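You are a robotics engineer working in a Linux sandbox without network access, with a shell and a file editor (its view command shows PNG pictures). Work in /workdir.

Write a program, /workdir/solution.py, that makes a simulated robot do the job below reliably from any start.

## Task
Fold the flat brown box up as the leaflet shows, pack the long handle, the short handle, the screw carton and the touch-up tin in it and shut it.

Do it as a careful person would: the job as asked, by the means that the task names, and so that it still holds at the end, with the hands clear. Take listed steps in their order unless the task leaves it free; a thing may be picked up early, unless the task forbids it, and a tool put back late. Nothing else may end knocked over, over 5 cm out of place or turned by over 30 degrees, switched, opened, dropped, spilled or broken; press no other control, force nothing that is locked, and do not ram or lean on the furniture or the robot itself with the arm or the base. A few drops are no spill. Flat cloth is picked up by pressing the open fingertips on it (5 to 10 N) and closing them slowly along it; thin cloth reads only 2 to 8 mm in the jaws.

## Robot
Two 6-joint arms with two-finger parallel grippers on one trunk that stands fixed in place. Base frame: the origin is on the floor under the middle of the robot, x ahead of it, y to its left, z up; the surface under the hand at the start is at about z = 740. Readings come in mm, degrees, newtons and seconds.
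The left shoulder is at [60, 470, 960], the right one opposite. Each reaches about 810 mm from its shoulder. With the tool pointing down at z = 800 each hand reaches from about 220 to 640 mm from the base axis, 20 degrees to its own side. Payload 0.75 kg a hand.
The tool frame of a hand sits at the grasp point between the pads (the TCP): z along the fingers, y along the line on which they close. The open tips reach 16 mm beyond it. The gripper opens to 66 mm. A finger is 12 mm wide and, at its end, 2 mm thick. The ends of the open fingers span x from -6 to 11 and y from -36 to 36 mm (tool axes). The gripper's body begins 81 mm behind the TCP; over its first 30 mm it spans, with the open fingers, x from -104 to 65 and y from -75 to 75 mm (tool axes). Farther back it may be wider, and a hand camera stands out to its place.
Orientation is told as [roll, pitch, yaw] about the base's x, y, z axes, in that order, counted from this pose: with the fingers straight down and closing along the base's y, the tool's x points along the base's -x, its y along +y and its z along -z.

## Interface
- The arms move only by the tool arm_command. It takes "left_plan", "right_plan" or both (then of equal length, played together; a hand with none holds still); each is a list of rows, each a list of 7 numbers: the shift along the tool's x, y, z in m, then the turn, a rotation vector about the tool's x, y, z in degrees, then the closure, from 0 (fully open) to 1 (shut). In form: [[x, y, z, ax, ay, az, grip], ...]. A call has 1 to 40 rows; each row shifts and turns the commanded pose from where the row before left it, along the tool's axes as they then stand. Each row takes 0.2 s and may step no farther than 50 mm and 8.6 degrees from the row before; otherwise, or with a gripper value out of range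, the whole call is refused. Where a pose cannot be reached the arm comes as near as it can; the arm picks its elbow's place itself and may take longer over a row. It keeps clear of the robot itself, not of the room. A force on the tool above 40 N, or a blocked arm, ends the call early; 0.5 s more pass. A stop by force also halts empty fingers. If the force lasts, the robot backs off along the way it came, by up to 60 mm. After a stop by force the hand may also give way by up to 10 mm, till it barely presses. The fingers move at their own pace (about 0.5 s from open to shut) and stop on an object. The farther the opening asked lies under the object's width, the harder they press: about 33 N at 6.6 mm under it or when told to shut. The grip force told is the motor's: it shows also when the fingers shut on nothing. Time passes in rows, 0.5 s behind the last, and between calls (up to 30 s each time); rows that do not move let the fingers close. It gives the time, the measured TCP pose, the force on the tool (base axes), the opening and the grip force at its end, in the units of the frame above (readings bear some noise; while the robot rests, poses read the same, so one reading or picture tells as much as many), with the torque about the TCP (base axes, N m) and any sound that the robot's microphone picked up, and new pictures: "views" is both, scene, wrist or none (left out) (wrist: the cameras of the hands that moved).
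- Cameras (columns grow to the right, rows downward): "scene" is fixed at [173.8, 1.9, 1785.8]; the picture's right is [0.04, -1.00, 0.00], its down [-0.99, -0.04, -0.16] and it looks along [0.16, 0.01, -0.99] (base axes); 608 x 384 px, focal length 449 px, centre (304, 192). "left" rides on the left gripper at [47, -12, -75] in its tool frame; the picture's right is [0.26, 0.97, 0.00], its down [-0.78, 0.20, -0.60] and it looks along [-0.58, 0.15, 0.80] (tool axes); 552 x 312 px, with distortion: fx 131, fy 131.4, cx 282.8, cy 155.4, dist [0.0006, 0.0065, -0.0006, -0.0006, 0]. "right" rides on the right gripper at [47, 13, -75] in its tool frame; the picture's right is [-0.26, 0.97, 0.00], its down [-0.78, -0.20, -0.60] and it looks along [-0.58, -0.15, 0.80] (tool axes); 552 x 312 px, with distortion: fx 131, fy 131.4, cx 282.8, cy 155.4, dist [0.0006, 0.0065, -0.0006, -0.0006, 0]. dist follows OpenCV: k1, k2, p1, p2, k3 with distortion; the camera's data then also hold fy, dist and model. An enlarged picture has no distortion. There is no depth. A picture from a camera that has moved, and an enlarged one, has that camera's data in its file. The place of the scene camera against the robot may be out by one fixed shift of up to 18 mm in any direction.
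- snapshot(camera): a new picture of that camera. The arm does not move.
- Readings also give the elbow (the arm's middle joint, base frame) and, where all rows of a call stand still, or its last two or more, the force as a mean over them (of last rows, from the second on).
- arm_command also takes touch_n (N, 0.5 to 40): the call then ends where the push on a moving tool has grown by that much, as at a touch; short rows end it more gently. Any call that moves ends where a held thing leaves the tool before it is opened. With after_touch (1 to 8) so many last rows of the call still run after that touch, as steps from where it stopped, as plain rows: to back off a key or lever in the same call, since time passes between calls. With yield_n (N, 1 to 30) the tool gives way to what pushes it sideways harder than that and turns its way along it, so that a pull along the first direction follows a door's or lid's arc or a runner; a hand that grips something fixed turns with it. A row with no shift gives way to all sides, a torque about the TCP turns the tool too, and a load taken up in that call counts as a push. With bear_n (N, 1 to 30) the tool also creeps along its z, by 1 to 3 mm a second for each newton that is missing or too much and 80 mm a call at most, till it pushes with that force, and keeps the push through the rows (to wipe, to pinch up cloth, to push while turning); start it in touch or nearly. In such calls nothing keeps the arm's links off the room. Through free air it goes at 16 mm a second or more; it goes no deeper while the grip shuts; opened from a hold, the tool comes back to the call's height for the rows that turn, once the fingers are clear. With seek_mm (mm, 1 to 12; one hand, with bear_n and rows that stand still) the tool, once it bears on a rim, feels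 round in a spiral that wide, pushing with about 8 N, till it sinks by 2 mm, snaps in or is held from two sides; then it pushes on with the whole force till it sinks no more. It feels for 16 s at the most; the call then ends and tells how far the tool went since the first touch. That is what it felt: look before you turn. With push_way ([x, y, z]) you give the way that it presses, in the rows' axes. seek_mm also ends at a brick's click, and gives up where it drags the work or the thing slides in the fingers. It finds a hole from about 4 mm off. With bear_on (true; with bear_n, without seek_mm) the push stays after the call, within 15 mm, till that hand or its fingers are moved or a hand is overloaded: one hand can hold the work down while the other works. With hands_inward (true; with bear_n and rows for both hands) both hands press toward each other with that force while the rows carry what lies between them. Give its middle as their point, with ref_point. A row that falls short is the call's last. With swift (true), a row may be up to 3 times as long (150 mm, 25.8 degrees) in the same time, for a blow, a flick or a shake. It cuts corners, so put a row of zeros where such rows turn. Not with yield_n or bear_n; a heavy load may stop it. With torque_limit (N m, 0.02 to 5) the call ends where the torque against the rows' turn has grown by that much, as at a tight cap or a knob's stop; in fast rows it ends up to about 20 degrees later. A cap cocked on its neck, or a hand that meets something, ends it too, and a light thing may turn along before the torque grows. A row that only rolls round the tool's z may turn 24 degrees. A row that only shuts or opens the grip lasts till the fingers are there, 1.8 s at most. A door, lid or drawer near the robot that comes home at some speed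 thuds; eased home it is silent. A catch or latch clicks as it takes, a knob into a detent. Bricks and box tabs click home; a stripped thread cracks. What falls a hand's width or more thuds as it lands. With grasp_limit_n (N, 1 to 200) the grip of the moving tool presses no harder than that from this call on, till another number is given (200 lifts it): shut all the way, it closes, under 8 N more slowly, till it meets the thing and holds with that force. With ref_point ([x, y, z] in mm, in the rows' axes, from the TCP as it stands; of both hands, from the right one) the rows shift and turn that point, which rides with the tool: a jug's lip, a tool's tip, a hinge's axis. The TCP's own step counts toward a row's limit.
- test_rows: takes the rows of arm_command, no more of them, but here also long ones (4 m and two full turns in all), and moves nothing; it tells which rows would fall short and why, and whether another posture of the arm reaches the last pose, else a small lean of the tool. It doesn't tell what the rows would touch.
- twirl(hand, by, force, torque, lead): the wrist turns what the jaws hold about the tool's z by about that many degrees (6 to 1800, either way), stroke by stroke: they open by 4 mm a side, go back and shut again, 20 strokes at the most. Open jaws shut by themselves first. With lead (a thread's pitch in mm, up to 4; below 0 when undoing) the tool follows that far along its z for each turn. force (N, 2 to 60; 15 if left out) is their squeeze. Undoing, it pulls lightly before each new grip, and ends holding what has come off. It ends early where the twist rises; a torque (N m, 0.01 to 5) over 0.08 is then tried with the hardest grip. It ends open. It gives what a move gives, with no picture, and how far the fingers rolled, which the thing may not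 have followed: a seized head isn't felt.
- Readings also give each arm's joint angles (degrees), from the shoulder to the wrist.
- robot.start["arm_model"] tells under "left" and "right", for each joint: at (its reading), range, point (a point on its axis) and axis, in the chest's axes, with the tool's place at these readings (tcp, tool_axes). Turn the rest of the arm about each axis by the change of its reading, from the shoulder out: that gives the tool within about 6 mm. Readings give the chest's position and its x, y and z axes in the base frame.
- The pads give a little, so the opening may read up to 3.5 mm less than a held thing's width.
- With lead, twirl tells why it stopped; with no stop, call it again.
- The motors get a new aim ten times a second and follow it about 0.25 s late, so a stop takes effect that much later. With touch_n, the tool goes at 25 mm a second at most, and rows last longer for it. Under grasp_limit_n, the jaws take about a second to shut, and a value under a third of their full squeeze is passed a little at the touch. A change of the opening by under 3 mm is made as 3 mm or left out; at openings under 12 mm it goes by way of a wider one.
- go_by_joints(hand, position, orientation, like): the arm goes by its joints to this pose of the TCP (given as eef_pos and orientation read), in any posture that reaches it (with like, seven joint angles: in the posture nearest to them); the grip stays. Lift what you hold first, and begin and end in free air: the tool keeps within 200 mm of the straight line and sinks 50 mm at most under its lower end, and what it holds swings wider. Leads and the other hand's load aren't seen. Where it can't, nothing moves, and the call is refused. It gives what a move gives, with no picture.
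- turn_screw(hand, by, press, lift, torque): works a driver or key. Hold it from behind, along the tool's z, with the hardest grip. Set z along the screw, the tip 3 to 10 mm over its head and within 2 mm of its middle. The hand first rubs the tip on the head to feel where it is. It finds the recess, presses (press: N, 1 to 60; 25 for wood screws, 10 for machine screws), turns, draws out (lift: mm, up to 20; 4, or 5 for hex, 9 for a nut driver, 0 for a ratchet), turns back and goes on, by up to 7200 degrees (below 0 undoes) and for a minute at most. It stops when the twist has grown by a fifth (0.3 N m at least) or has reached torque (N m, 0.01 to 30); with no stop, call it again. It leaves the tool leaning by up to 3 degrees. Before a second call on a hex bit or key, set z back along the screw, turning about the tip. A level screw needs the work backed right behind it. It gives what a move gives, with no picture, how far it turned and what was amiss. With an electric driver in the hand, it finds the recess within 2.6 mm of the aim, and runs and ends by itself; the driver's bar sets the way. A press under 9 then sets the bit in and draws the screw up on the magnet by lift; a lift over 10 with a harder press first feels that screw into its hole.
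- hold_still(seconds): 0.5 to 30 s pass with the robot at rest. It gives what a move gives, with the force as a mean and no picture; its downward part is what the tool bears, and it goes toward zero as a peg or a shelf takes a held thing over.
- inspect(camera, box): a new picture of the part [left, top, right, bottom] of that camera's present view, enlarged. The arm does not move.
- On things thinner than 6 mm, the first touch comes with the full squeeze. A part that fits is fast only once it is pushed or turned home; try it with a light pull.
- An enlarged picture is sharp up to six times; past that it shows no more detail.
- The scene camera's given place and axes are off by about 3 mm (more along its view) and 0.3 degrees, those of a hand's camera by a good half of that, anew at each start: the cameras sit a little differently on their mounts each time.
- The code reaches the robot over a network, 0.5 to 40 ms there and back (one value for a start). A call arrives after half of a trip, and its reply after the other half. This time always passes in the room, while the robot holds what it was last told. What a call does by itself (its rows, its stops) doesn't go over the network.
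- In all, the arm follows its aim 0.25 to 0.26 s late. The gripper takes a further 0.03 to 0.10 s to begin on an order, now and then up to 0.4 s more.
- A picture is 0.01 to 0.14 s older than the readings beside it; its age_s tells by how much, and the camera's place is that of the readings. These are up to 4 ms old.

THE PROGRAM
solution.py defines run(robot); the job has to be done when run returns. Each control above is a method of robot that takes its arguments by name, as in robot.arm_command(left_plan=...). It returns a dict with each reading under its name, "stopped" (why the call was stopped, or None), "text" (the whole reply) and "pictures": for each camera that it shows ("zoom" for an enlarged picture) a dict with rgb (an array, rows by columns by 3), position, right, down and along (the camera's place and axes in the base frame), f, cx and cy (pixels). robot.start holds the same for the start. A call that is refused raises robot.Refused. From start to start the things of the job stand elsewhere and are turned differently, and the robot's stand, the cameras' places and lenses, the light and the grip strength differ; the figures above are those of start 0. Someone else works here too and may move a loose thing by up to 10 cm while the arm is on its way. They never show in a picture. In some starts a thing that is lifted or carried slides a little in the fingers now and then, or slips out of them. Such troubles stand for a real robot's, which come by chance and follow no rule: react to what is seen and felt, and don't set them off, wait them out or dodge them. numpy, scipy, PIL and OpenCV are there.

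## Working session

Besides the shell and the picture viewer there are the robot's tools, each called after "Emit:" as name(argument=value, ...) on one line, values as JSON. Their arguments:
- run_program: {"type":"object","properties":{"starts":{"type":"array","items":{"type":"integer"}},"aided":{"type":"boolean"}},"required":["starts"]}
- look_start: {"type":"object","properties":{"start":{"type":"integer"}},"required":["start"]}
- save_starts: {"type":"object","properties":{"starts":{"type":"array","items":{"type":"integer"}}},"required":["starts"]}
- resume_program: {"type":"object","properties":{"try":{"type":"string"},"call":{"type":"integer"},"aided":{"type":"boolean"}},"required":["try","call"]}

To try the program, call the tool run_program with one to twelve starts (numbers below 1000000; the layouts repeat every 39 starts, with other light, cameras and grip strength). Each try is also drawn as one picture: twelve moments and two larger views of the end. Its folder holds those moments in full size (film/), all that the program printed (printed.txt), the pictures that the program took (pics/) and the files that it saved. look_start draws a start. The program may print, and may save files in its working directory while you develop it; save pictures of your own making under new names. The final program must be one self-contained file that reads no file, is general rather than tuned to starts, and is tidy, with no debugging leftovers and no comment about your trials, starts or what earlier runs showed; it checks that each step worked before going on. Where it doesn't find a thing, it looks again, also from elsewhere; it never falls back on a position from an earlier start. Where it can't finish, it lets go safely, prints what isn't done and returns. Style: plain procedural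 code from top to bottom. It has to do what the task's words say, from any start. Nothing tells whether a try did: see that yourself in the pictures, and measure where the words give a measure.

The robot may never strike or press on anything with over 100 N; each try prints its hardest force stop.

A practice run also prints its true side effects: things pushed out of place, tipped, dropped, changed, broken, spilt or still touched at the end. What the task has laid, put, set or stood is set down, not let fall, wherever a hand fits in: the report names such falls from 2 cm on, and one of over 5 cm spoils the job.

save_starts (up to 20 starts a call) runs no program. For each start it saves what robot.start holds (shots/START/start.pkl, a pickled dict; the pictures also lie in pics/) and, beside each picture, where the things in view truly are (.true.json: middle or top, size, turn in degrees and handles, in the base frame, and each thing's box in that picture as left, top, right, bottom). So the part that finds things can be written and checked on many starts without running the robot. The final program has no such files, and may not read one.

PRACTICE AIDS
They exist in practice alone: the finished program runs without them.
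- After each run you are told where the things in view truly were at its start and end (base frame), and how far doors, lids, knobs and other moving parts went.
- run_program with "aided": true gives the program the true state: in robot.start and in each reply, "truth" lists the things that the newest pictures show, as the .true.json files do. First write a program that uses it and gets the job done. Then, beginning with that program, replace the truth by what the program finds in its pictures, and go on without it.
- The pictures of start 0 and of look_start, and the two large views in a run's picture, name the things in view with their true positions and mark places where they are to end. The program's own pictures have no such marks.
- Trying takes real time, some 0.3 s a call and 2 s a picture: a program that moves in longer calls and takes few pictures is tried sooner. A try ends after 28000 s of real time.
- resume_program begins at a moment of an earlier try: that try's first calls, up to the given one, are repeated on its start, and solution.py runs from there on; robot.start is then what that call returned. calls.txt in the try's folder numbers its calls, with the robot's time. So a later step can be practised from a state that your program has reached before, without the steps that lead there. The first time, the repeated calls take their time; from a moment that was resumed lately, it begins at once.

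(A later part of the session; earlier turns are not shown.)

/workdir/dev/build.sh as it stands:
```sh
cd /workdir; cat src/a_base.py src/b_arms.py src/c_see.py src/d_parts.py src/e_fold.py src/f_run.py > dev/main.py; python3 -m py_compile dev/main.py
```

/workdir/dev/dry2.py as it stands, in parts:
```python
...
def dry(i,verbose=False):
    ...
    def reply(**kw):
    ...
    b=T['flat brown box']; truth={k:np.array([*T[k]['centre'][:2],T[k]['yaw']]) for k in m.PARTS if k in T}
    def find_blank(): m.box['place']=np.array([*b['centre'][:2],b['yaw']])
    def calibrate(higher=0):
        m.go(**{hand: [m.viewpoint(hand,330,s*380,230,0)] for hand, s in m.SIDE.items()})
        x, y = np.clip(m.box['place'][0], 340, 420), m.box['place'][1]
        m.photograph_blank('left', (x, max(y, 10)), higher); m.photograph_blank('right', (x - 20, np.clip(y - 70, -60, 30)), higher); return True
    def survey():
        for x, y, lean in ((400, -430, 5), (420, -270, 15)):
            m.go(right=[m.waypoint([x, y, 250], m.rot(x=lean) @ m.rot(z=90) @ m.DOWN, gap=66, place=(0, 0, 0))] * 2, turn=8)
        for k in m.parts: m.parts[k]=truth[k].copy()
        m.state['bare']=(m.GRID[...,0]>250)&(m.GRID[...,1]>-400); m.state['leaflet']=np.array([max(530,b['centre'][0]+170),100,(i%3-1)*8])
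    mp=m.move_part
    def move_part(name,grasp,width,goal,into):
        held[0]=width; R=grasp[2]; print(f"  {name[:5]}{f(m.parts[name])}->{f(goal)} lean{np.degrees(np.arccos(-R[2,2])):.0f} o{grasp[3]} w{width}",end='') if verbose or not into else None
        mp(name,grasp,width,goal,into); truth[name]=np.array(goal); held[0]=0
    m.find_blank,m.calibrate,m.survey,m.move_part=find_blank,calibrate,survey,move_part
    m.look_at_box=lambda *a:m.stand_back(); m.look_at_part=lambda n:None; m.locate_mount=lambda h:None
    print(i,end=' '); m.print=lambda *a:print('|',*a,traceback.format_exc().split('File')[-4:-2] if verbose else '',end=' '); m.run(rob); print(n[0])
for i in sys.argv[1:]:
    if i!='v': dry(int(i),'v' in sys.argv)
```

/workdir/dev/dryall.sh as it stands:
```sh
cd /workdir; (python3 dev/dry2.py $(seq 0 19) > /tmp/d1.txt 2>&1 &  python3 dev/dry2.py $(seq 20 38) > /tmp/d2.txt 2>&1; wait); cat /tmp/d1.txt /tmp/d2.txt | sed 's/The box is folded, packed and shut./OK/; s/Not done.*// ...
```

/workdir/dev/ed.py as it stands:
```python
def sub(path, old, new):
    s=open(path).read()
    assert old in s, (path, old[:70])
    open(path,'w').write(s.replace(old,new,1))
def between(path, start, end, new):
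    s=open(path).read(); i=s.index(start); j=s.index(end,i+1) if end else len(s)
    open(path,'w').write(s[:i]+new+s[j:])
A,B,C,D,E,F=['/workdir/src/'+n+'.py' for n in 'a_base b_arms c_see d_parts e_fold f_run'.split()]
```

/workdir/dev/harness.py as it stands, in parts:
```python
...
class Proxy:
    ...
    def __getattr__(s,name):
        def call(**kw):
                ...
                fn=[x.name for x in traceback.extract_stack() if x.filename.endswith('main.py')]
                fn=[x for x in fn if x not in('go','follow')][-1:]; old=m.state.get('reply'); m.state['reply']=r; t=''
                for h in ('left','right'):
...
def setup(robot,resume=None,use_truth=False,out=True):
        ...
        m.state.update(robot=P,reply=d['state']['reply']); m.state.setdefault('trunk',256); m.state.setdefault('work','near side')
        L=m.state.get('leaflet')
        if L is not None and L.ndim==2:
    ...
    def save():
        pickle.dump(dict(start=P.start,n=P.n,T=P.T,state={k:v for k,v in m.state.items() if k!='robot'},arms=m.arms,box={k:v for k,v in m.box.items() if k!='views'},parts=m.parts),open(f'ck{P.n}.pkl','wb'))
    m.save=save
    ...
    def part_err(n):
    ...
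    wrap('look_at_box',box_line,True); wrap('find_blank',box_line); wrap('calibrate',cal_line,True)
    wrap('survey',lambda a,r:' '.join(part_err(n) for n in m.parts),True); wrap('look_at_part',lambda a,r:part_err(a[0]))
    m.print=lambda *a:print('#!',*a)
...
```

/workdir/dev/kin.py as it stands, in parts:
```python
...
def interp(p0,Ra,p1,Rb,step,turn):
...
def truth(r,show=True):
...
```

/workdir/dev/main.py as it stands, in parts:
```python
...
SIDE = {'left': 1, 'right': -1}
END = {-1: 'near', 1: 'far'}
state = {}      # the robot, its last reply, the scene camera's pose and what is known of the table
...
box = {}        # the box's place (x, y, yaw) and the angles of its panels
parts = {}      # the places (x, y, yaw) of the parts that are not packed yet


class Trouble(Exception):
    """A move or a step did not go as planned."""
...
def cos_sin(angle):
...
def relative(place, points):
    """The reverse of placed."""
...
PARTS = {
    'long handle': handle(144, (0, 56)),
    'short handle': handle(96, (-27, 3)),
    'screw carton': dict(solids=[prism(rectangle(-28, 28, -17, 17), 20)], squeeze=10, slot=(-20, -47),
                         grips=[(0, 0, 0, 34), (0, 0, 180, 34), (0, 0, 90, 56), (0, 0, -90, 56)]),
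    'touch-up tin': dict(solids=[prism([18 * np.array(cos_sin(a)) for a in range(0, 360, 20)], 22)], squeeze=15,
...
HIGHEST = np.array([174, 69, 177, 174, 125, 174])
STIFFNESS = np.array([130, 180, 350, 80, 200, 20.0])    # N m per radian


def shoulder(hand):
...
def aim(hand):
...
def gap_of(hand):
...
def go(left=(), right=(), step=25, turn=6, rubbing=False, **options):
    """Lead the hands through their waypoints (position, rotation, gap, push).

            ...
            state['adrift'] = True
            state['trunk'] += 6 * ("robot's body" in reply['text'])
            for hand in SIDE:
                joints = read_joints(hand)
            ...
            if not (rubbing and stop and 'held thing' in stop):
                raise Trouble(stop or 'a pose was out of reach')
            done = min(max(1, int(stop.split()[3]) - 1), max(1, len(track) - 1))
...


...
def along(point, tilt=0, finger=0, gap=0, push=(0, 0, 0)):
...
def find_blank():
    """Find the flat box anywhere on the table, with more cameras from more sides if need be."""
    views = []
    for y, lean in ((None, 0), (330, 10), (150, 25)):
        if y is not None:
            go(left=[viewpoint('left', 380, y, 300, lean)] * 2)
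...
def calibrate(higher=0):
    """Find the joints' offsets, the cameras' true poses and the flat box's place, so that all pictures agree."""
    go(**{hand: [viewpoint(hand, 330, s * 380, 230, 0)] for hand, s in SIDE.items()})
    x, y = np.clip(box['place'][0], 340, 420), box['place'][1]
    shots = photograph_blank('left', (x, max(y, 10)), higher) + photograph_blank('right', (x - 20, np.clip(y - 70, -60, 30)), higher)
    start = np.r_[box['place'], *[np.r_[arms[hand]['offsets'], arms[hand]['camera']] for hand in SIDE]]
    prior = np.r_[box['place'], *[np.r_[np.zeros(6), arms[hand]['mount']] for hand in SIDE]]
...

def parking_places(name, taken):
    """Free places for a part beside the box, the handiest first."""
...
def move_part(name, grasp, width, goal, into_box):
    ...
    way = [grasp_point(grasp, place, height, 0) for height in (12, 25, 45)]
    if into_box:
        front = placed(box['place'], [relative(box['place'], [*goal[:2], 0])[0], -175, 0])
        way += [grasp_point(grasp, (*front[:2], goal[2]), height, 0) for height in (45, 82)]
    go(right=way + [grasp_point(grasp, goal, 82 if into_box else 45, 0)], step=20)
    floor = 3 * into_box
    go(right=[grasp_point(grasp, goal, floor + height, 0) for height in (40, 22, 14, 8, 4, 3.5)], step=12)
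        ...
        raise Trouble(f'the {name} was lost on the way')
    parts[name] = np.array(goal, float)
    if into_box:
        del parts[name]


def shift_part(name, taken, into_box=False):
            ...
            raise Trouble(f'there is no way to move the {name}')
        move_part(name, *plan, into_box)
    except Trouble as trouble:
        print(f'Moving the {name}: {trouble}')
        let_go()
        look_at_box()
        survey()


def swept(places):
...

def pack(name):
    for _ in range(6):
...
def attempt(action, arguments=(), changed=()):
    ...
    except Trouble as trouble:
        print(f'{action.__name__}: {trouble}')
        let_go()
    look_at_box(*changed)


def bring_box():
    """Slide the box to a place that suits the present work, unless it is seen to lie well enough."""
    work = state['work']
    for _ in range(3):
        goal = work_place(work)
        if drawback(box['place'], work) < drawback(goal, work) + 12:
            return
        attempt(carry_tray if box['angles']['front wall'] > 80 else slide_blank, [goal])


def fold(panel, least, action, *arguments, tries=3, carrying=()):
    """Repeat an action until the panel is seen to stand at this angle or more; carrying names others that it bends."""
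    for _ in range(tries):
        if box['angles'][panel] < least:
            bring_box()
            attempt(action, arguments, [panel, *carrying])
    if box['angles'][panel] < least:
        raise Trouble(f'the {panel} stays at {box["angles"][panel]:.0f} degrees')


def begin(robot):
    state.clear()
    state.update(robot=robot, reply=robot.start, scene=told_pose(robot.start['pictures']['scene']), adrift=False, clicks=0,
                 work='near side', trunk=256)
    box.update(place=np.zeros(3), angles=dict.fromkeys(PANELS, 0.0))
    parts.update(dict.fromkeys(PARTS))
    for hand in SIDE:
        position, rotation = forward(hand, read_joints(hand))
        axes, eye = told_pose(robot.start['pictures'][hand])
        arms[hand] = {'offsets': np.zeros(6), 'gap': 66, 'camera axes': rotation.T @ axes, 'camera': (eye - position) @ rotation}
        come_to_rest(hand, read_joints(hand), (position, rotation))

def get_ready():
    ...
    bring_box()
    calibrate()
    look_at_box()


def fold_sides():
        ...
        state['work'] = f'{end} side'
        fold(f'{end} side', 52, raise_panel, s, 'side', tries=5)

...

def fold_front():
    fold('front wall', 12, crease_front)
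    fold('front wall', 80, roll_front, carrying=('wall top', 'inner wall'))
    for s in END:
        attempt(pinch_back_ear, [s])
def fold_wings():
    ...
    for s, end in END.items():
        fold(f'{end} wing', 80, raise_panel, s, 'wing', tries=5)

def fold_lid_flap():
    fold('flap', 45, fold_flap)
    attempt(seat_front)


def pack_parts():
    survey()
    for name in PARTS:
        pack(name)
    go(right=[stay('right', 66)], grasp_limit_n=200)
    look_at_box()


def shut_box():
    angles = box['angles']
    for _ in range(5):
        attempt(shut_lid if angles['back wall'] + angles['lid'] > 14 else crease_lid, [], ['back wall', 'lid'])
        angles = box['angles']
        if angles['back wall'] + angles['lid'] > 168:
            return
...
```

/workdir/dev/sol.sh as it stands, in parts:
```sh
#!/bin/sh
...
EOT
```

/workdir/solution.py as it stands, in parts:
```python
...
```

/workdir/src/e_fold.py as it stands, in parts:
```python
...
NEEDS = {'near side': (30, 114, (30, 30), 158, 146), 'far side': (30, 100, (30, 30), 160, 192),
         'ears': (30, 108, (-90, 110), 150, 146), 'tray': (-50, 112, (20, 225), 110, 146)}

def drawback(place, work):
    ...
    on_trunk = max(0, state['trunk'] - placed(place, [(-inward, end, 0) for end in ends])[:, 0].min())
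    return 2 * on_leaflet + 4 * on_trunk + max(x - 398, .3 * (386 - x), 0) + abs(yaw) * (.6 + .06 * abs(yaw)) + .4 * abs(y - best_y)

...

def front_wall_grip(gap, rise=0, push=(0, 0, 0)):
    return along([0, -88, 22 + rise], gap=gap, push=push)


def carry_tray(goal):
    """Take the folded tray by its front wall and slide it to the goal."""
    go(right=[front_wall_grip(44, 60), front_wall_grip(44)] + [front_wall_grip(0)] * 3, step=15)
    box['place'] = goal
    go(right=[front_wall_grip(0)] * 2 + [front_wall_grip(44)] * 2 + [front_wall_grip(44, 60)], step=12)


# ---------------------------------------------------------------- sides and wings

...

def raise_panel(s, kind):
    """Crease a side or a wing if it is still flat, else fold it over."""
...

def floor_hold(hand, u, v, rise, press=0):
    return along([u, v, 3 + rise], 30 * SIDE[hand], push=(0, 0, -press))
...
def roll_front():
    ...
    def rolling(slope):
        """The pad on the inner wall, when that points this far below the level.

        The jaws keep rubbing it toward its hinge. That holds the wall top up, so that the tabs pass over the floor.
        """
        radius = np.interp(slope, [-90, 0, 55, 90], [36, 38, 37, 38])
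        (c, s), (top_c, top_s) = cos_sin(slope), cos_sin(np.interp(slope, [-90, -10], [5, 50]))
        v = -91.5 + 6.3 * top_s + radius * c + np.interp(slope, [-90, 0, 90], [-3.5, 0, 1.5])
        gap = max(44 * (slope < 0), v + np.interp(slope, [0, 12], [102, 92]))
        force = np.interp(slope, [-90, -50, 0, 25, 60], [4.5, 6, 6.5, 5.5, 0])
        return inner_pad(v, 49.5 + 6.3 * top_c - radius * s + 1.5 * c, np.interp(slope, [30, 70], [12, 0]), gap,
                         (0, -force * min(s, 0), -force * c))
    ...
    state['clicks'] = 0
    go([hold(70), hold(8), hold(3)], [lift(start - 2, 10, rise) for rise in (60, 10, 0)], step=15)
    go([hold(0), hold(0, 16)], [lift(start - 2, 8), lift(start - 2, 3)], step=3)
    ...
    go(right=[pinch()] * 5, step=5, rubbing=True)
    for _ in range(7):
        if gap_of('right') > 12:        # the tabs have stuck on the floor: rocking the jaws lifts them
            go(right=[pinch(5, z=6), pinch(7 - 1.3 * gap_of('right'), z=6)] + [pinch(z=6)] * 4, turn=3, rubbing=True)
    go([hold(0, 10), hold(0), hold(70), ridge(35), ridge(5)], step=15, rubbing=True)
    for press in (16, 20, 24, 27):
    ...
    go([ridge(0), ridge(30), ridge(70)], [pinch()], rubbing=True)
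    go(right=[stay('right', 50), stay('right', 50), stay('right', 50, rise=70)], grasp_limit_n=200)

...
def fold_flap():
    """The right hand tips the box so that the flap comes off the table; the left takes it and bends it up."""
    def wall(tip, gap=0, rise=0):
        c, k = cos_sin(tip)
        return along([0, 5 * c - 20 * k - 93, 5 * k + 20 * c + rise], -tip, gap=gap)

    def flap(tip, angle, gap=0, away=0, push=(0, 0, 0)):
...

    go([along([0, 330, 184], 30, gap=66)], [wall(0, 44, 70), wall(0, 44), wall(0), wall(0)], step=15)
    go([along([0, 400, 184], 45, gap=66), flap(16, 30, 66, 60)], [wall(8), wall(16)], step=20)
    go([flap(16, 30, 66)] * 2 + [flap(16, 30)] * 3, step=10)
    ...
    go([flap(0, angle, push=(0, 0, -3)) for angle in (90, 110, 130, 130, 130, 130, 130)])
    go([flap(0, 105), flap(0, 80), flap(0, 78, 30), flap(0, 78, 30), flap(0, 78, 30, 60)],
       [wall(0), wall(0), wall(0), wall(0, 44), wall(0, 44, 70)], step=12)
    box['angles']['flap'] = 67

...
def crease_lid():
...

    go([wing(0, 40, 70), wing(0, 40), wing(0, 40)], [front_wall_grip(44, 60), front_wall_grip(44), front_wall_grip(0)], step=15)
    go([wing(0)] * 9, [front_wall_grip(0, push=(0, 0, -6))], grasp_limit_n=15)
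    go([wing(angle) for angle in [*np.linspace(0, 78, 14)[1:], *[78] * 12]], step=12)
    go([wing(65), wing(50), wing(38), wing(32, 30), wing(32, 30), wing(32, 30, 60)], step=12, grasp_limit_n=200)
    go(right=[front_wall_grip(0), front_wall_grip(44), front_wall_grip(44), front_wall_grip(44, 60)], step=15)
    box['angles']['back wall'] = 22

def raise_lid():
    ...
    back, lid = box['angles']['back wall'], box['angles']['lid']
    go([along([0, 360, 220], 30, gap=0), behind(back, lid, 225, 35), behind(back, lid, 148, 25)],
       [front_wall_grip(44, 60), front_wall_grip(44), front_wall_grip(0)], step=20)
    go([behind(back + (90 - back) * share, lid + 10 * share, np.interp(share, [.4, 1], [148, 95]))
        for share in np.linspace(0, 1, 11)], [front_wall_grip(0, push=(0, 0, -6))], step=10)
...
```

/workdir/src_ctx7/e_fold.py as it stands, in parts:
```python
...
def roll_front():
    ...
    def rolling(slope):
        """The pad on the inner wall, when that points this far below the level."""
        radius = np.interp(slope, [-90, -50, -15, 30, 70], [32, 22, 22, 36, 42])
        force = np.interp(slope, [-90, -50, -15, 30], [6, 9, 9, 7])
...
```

```bash
cd /workdir && cat > /tmp/e.py <<'EOF'
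from ed import *
# --- roll
between(E,"    for _ in range(7):\n        if gap_of('right') > 12:","    go([hold(0, 10), hold(0), hold(70), ridge(35)",'''    for _ in range(8):      # if the tabs stick on the floor, working the jaws like a ratchet lifts them
        if gap_of('right') > 11 and not state['clicks']:
            go(right=[pinch(8, z=6)] * 3 + [pinch(4, z=18)] + [pinch(4 - gap_of('right'), z=18)] * 4 + [pinch()],
               turn=3, rubbing=True)
''')
sub(E,'''        """The pad on the inner wall, when that points this far below the level.

        The jaws keep rubbing it toward its hinge. That holds the wall top up, so that the tabs pass over the floor.
        """
        radius = np.interp(slope, [-90, 0, 55, 90], [36, 38, 37, 38])
''','''        """The pad on the inner wall, when that points this far below the level."""
''')
sub(E,"6.3 * top_s + radius * c","6.3 * top_s + 37.5 * c")
sub(E,"6.3 * top_c - radius * s","6.3 * top_c - 37.5 * s")
sub(E,"for rise in (60, 10, 0)], step=15)","for rise in (60, 10, 0)], step=15, grasp_limit_n=200)")
sub(E,"stay('right', 50, rise=70)], grasp_limit_n=200)","stay('right', 50, rise=70)])")
# --- light grips on the front wall
sub(E,'''def front_wall_grip(gap, rise=0, push=(0, 0, 0)):
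    return along([0, -88, 22 + rise], gap=gap, push=push)
''','''def front_wall_grip(gap, rise=0, push=(0, 0, 0)):
    return along([0, -88, 22 + rise], gap=gap, push=push)


def take_front_wall():
    """Grip the front wall lightly: a hard pinch works its tabs out of their slots."""
    go(right=[front_wall_grip(44, 60), front_wall_grip(44)] + [front_wall_grip(0)] * 4, step=15, grasp_limit_n=14)


def leave_front_wall():
    go(right=[front_wall_grip(0)] * 2 + [front_wall_grip(44)] * 2 + [front_wall_grip(44, 60)], step=12)
''')
sub(E,'''    go(right=[front_wall_grip(44, 60), front_wall_grip(44)] + [front_wall_grip(0)] * 3, step=15)
    box['place'] = goal
    go(right=[front_wall_grip(0)] * 2 + [front_wall_grip(44)] * 2 + [front_wall_grip(44, 60)], step=12)
''','''    take_front_wall()
    box['place'] = goal
    leave_front_wall()
''')
sub(E,'''    def wall(tip, gap=0, rise=0):
        c, k = cos_sin(tip)
        return along([0, 5 * c - 20 * k - 93, 5 * k + 20 * c + rise], -tip, gap=gap)
''','''    def wall(tip):
        c, k = cos_sin(tip)
        return along([0, 5 * c - 22 * k - 93, 5 * k + 22 * c], -tip)
''')
sub(E,'''    go([along([0, 330, 184], 30, gap=66)], [wall(0, 44, 70), wall(0, 44), wall(0), wall(0)], step=15)
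''','''    go([along([0, 330, 184], 30, gap=66)], grasp_limit_n=200)
    take_front_wall()
''')
sub(E,'''    go([flap(0, 105), flap(0, 80), flap(0, 78, 30), flap(0, 78, 30), flap(0, 78, 30, 60)],
       [wall(0), wall(0), wall(0), wall(0, 44), wall(0, 44, 70)], step=12)
''','''    go([flap(0, 105), flap(0, 80), flap(0, 78, 30), flap(0, 78, 30), flap(0, 78, 30, 60)], step=12)
    leave_front_wall()
''')
sub(E,'''    go([wing(0, 40, 70), wing(0, 40), wing(0, 40)], [front_wall_grip(44, 60), front_wall_grip(44), front_wall_grip(0)], step=15)
''','''    take_front_wall()
    go([wing(0, 40, 70), wing(0, 40), wing(0, 40)], step=15)
''')
sub(E,'''    go(right=[front_wall_grip(0), front_wall_grip(44), front_wall_grip(44), front_wall_grip(44, 60)], step=15)
''','''    leave_front_wall()
''')
sub(E,'''    go([along([0, 360, 220], 30, gap=0), behind(back, lid, 225, 35), behind(back, lid, 148, 25)],
       [front_wall_grip(44, 60), front_wall_grip(44), front_wall_grip(0)], step=20)
''','''    take_front_wall()
    go([along([0, 360, 220], 30, gap=0), behind(back, lid, 225, 35), behind(back, lid, 148, 25)], step=20)
''')
between(E,"def raise_panel(s, kind):","def floor_hold(",'')
sub(E,"'tray': (-50, 112,","'tray': (-50, 121,")
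sub(E,"return 2 * on_leaflet + 4","return 1.5 * on_leaflet + 4")
# --- trunk
sub(B,"""            state['trunk'] += 6 * ("robot's body" in reply['text'])\n""","")
sub(B,"""                raise Trouble(stop or 'a pose was out of reach')""","""                raise Trouble(stop or (TRUNK if "robot's body" in reply['text'] else 'a pose was out of reach'))""")
sub(B,"STIFFNESS = np.array([130, 180, 350, 80, 200, 20.0])    # N m per radian\n","STIFFNESS = np.array([130, 180, 350, 80, 200, 20.0])    # N m per radian\nTRUNK = 'a hand would meet the trunk'\n")
sub(F,"""        print(f'{action.__name__}: {trouble}')
""","""        print(f'{action.__name__}: {trouble}')
        state['trunk'] += 7 * (str(trouble) == TRUNK)
""")
between(F,"def bring_box():","def begin(",'''def bring_box():
    """Slide the box to a place that suits the present work, unless it is seen to lie well enough."""
    work = state['work']
    for slack in (17, 27, 40):
        goal = work_place(work)
        if drawback(box['place'], work) < drawback(goal, work) + slack:
            return
        attempt(carry_tray if box['angles']['front wall'] > 80 else slide_blank, [goal])


def fold(panel, least, action, *arguments, carrying=()):
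    """Repeat an action until the panel is seen to stand at this angle or more; carrying names others that it bends."""
    for _ in range(4):
        if box['angles'][panel] < least:
            bring_box()
            attempt(action, arguments, [panel, *carrying])
    if box['angles'][panel] < least:
        raise Trouble(f'the {panel} stays at {box["angles"][panel]:.0f} degrees')


def raise_panel(s, kind):
    """Crease a side or a wing unless it is well on its way, and fold it over."""
    panel = f'{END[s]} {kind}'
    if box['angles'][panel] < 38:
        attempt(*((crease_near_side, []) if panel == 'near side' else (crease_sideways, [s, kind])), [panel])
        bring_box()
    if box['angles'][panel] > 9:
        fold_over(s, kind)


''')
sub(F,"""    find_blank()
    if not (calibrate(40) or calibrate(0)):
        raise""","""    if not any(calibrate(higher) for higher in (40, 0, 20)):
        raise""")
sub(F,"""    calibrate()
    look_at_box()
""","""    if not calibrate():
        calibrate()
    look_at_box()
""")
sub(F,"52, raise_panel, s, 'side', tries=5)","74, raise_panel, s, 'side')")
sub(F,"raise_panel, s, 'wing', tries=5)","raise_panel, s, 'wing')")
sub(F,'''def fold_front():
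    fold('front wall', 12, crease_front)
    fold('front wall', 80, roll_front, carrying=('wall top', 'inner wall'))
''','''def latch_front():
    """Roll the front wall over unless it is seen to stand, and press it home. Handling can make it spring open."""
    fold('front wall', 80, roll_front, carrying=('wall top', 'inner wall'))
    attempt(seat_front)


def fold_front():
    fold('front wall', 12, crease_front)
    latch_front()
''')
sub(F,'''    fold('flap', 45, fold_flap)
    attempt(seat_front)
''','''    latch_front()
    fold('flap', 45, fold_flap)
    latch_front()
''')
between(F,"def pack_parts():","def shut_box():",'''def pack_parts():
    """Pack the parts one by one, until none is seen on the table any more."""
    for _ in range(3):
        survey()
        if len(packed) == len(PARTS):
            return
        for name in PARTS:
            for _ in range(4):
                if name not in packed:
                    shift_part(name, footprint(box_at(box['place'], box['angles']), 45), into_box=True)
    raise Trouble('could not pack the ' + ' and the '.join(name for name in PARTS if name not in packed))


''')
sub(F,"    parts.update(dict.fromkeys(PARTS))\n","    packed.clear()\n")
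sub(A,"parts = {}      # the places (x, y, yaw) of the parts that are not packed yet\n","parts = {}      # the place (x, y, yaw) of each part, or None if it is not seen on the table\npacked = set()  # the parts that are in the box\n")
# --- calibration guard
sub(C,'''    """Find the flat box anywhere on the table, with more cameras from more sides if need be."""
    views = []
''','''    """Find the flat box anywhere on the table, with more cameras from more sides if need be."""
    views = []
    stand_aside()
''')
sub(C,"def find_blank():",'''def stand_aside():
    go(**{hand: [viewpoint(hand, 330, s * 380, 230, 0)] for hand, s in SIDE.items()})


def find_blank():''')
sub(C,'''    go(**{hand: [viewpoint(hand, 330, s * 380, 230, 0)] for hand, s in SIDE.items()})
    x, y = np.clip(box['place'][0], 340, 420), box['place'][1]
    shots = photograph_blank('left', (x, max(y, 10)), higher) + photograph_blank('right', (x - 20, np.clip(y - 70, -60, 30)), higher)
''','''    def seen_from_above():
        stand_aside()
        return fit_box([view('scene', table_corners(110, 680, -220, 700))], box['place'])[0]

    find_blank()
    before = seen_from_above()
    x, y = np.clip(box['place'][0], 340, 420), box['place'][1]
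    shots = photograph_blank('left', (x, max(y, 10)), higher)
    shots += photograph_blank('right', (x - 20, np.clip(y - 70, -60, 30)), higher)
    if abs(seen_from_above() - before).max() > 6:      # the box was moved meanwhile
        return False
''')
# --- parts
between(D,"def survey():","def parking_places(",'''def survey():
    """Find the parts that lie on the table, the bare table and the leaflet, from more places if need be."""
    area, views = table_corners(180, 720, -500, 120), []
    for x, y, lean in ((400, -430, 5), (420, -270, 15), (330, -200, 25), (480, -380, 20)):
        go(right=[viewpoint('right', x, y, 250, lean)] * 2, turn=8)
        if not views:
            views.append(view('scene', table_corners(180, 760, -500, 400)))
        views.append(view('right', area))
        if len(views) < 3:
            continue
        rest = [dict(seen) for seen in views]
        blot_out(rest, box_at(box['place'], box['angles']), 3)
        allowed = (GRID[..., 0] < 720) & ~footprint(box_at(box['place'], box['angles']), 8)
        parts.update(dict.fromkeys(PARTS))
        for least in (.65, .42):     # the clearly seen parts first, so that none is taken for a half hidden one
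            for name in PARTS:
                if parts[name] is None and (least > .5 or name not in packed):
                    parts[name] = fit_part(name, rest, allowed, least)
                    if parts[name] is not None:
                        blot_out(rest, part_at(name, parts[name]), 4)
                        packed.discard(name)
        if all(parts[name] is not None or name in packed for name in PARTS):
            break
    blue = shrunk(np.any([seen['blue'] for seen in views], axis=0), 4)
    state['bare'] = shrunk(grown(blue, 40), 36)
    state['leaflet'] = find_leaflet(views)


''')
sub(D,'''    parts[name] = np.array(goal, float)
    if into_box:
        del parts[name]
''','''    if into_box:
        packed.add(name)
    else:
        parts[name] = np.array(goal, float)
''')
sub(D,'''        move_part(name, *plan, into_box)
    except Trouble as trouble:
        print(f'Moving the {name}: {trouble}')
''','''        move_part(name, *plan, into_box)
        if into_box:
            look_at_box()
    except Trouble as trouble:
        print(f'Moving the {name}: {trouble}')
        if into_box and abs(relative(box['place'], aim('right')[0])[:2]).max() < 105:
            packed.add(name)    # let go over the tray; the survey tells if it has landed outside
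''')
between(D,"def pack(name):",None,"")
s=open(D).read().rstrip('\n')+'\n\n\n'; open(D,'w').write(s)
H='/workdir/dev/harness.py'
sub(H,"parts=m.parts),open","parts=m.parts,packed=m.packed),open")
sub(H,"        L=m.state.get('leaflet')","        m.packed.update(d.get('packed',set(m.PARTS)-set(d['parts'])))\n        L=m.state.get('leaflet')")
sub(H,"part_err(n) for n in m.parts)","part_err(n) for n in m.parts if n not in m.packed)")
Y='/workdir/dev/dry2.py'
sub(Y,"        m.go(**{hand: [m.viewpoint(hand,330","        if 'found' not in m.state: m.state['found']=find_blank()\n        m.go(**{hand: [m.viewpoint(hand,330")
sub(Y,"for k in m.parts: m.parts[k]=truth[k].copy()","for k in m.PARTS: m.parts[k]=None if k in m.packed else truth[k].copy()")
EOF
PYTHONPATH=dev python3 /tmp/e.py && sh dev/sol.sh "m.run(P)" && sh dev/dryall.sh
```

```text
39
```

```bash
cd /workdir && sh dev/sol.sh "m.state['work']='tray'; m.fold_lid_flap(); m.pack_parts(); m.shut_box()" runs/069_start10/ck364.pkl
```

```text
(no output)
```

Emit:
resume_program(try="069_start10", call=364, aided=true)

```text
start 10: the program ran to its end; ended at 1161 s after 146 calls; force stops 0; side effects: none; picture: runs/073_start10/film.png
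truly, at the start (base frame, mm): flat brown box middle [279.0, 131.0, 741.0], turned -20.0 degrees; long handle middle [227.0, -133.0, 748.0], turned 15.0 degrees; flat brown box inside top [279.0, 132.0, 743.0], turned -20.0 degrees; short handle middle [375.0, -159.0, 748.0], turned 99.0 degrees; screw carton middle [520.0, -169.0, 750.0], turned -21.0 degrees; touch-up tin middle [371.0, -315.0, 751.0], turned 135.0 degrees; packed carton middle [715.0, -352.0, 890.0], turned -95.0 degrees; flat brown box front wall middle [239.0, 22.0, 741.0], turned to -0.0 degrees (shut 90.0, open 0.0); flat brown box wall top middle [229.0, -3.0, 741.0], turned to -0.0 degrees (shut 90.0, open 0.0); flat brown box right front ear middle [356.0, -23.0, 741.0], turned to -0.0 degrees (shut 90.0, open 0.0); flat brown box inner wall middle [220.0, -29.0, 741.0], turned to 0.0 degrees (shut 90.0, open 0.0); packed carton middle [715.0, -360.0, 790.0], turned -86.0 degrees; flat brown box right side middle [397.0, 87.0, 741.0], turned to 0.0 degrees (shut 90.0, open 0.0); flat brown box left side middle [161.0, 174.0, 741.0], turned to 0.0 degrees (shut 90.0, open 0.0); flat brown box back wall middle [319.0, 239.0, 741.0], turned to -0.0 degrees (shut 90.0, open 0.0); flat brown box right back ear middle [436.0, 196.0, 741.0], turned to 0.0 degrees (shut 90.0, open 0.0)
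truly, at the end (base frame, mm): flat brown box middle [382.0, -54.0, 741.0], turned 0.0 degrees; long handle middle [383.0, 3.0, 751.0], turned -180.0 degrees; flat brown box inside top [382.0, -53.0, 743.0], turned 0.0 degrees; short handle middle [352.0, -51.0, 751.0], turned 0.0 degrees; touch-up tin middle [439.0, -74.0, 754.0], turned 134.0 degrees; flat brown box wall top middle [382.0, -143.0, 790.0], turned to 82.2 degrees (shut 90.0, open 0.0); flat brown box front wall middle [382.0, -146.0, 766.0], turned to 89.5 degrees (shut 90.0, open 0.0); flat brown box lid flap middle [382.0, -135.0, 769.0], turned to 87.8 degrees (shut 90.0, open 0.0); flat brown box inner wall middle [382.0, -139.0, 767.0], turned to 96.9 degrees (shut 90.0, open 0.0); flat brown box right front ear middle [454.0, -143.0, 766.0], turned to 89.6 degrees (shut 90.0, open 0.0); flat brown box lid middle [382.0, -48.0, 789.0], turned to 92.0 degrees (shut 90.0, open 0.0); flat brown box right lid wing middle [476.0, -51.0, 771.0], turned to 97.7 degrees (shut 90.0, open 0.0); flat brown box left lid wing middle [286.0, -51.0, 771.0], turned to 92.8 degrees (shut 90.0, open 0.0); flat brown box right side middle [484.0, -54.0, 766.0], turned to 89.6 degrees (shut 90.0, open 0.0); flat brown box left side middle [280.0, -54.0, 766.0], turned to 89.6 degrees (shut 90.0, open 0.0); leaflet middle [627.0, 130.0, 873.0], turned -88.0 degrees
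truly, parts that move: flat brown box front wall turns from 90 (shut) to 0 (open) degrees: -0 at the start, -0 to 93.1 on the way, 89.5 at the end; flat brown box wall top turns from 90 (shut) to 0 (open) degrees: -0 at the start, -0 to 86.7 on the way, 82.2 at the end; flat brown box right front ear turns from 90 (shut) to 0 (open) degrees: -0 at the start, -33.5 to 153 on the way, 89.6 at the end; flat brown box inner wall turns from 90 (shut) to 0 (open) degrees: 0 at the start, 0 to 118.4 on the way, 96.9 at the end; flat brown box right side turns from 90 (shut) to 0 (open) degrees: 0 at the start, 0 to 148.3 on the way, 89.6 at the end; flat brown box left side turns from 90 (shut) to 0 (open) degrees: 0 at the start, 0 to 147.4 on the way, 89.6 at the end; flat brown box back wall turns from 90 (shut) to 0 (open) degrees: -0 at the start, -4.5 to 90.7 on the way, 88.2 at the end; flat brown box right back ear turns from 90 (shut) to 0 (open) degrees: 0 at the start, -33.4 to 172 on the way, 95.8 at the end
```

```bash
cd /workdir && python3 dev/sum.py 073
```

```text
== 073_start10
  372:slide_blan @385,-49,-0; 
  #! 378 roll_front  L[-21 43 19]e[-4 -2 -1]F[-1 3 5]g0 R[60 -81 43]e[1 -0 6]F[-2 -3 -0]g32  stopped in row 1 (right hand): the held thing left the tool
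  393:roll_front F89/88 T82/0 I97/98@386,-47,1; 400:seat_front T87/0@386,-46,1; 412:leave_fron ; 419:seat_front T86/0@389,-46,1; 424:survey long [400 -254]err[6 0 0] short[284 -253]err[7 2 2] screw[404 -213]err[6 3 3] touch[378 -314]err[7 2 0]; 428: long [6 -1 0]; 437:move_part ; 441: short[7 -2 1]; 450:move_part ; 454: screw[5 0 -2]; 464:move_part ; 468: touch[8 -2 0]; 477:move_part ; 482:survey ; 492:leave_fron ; 510:tuck_flap B88/91 L92/90 P88/88 fW98/90@390,-52,0;
```

```bash
cd /workdir && cat > /tmp/e.py <<'EOF'
from ed import *
sub(F,"""    attempt(seat_front)


def fold_front""","""    box['angles'].update({'wall top': 82, 'inner wall': 98})
    attempt(seat_front)


def fold_front""")
sub('/workdir/dev/harness.py',"if x not in('go','follow')","if x not in('go','follow','take_front_wall','leave_front_wall','stand_aside')")
EOF
PYTHONPATH=dev python3 /tmp/e.py && sh dev/sol.sh "m.run(P)"
```

```text
(no output)
```

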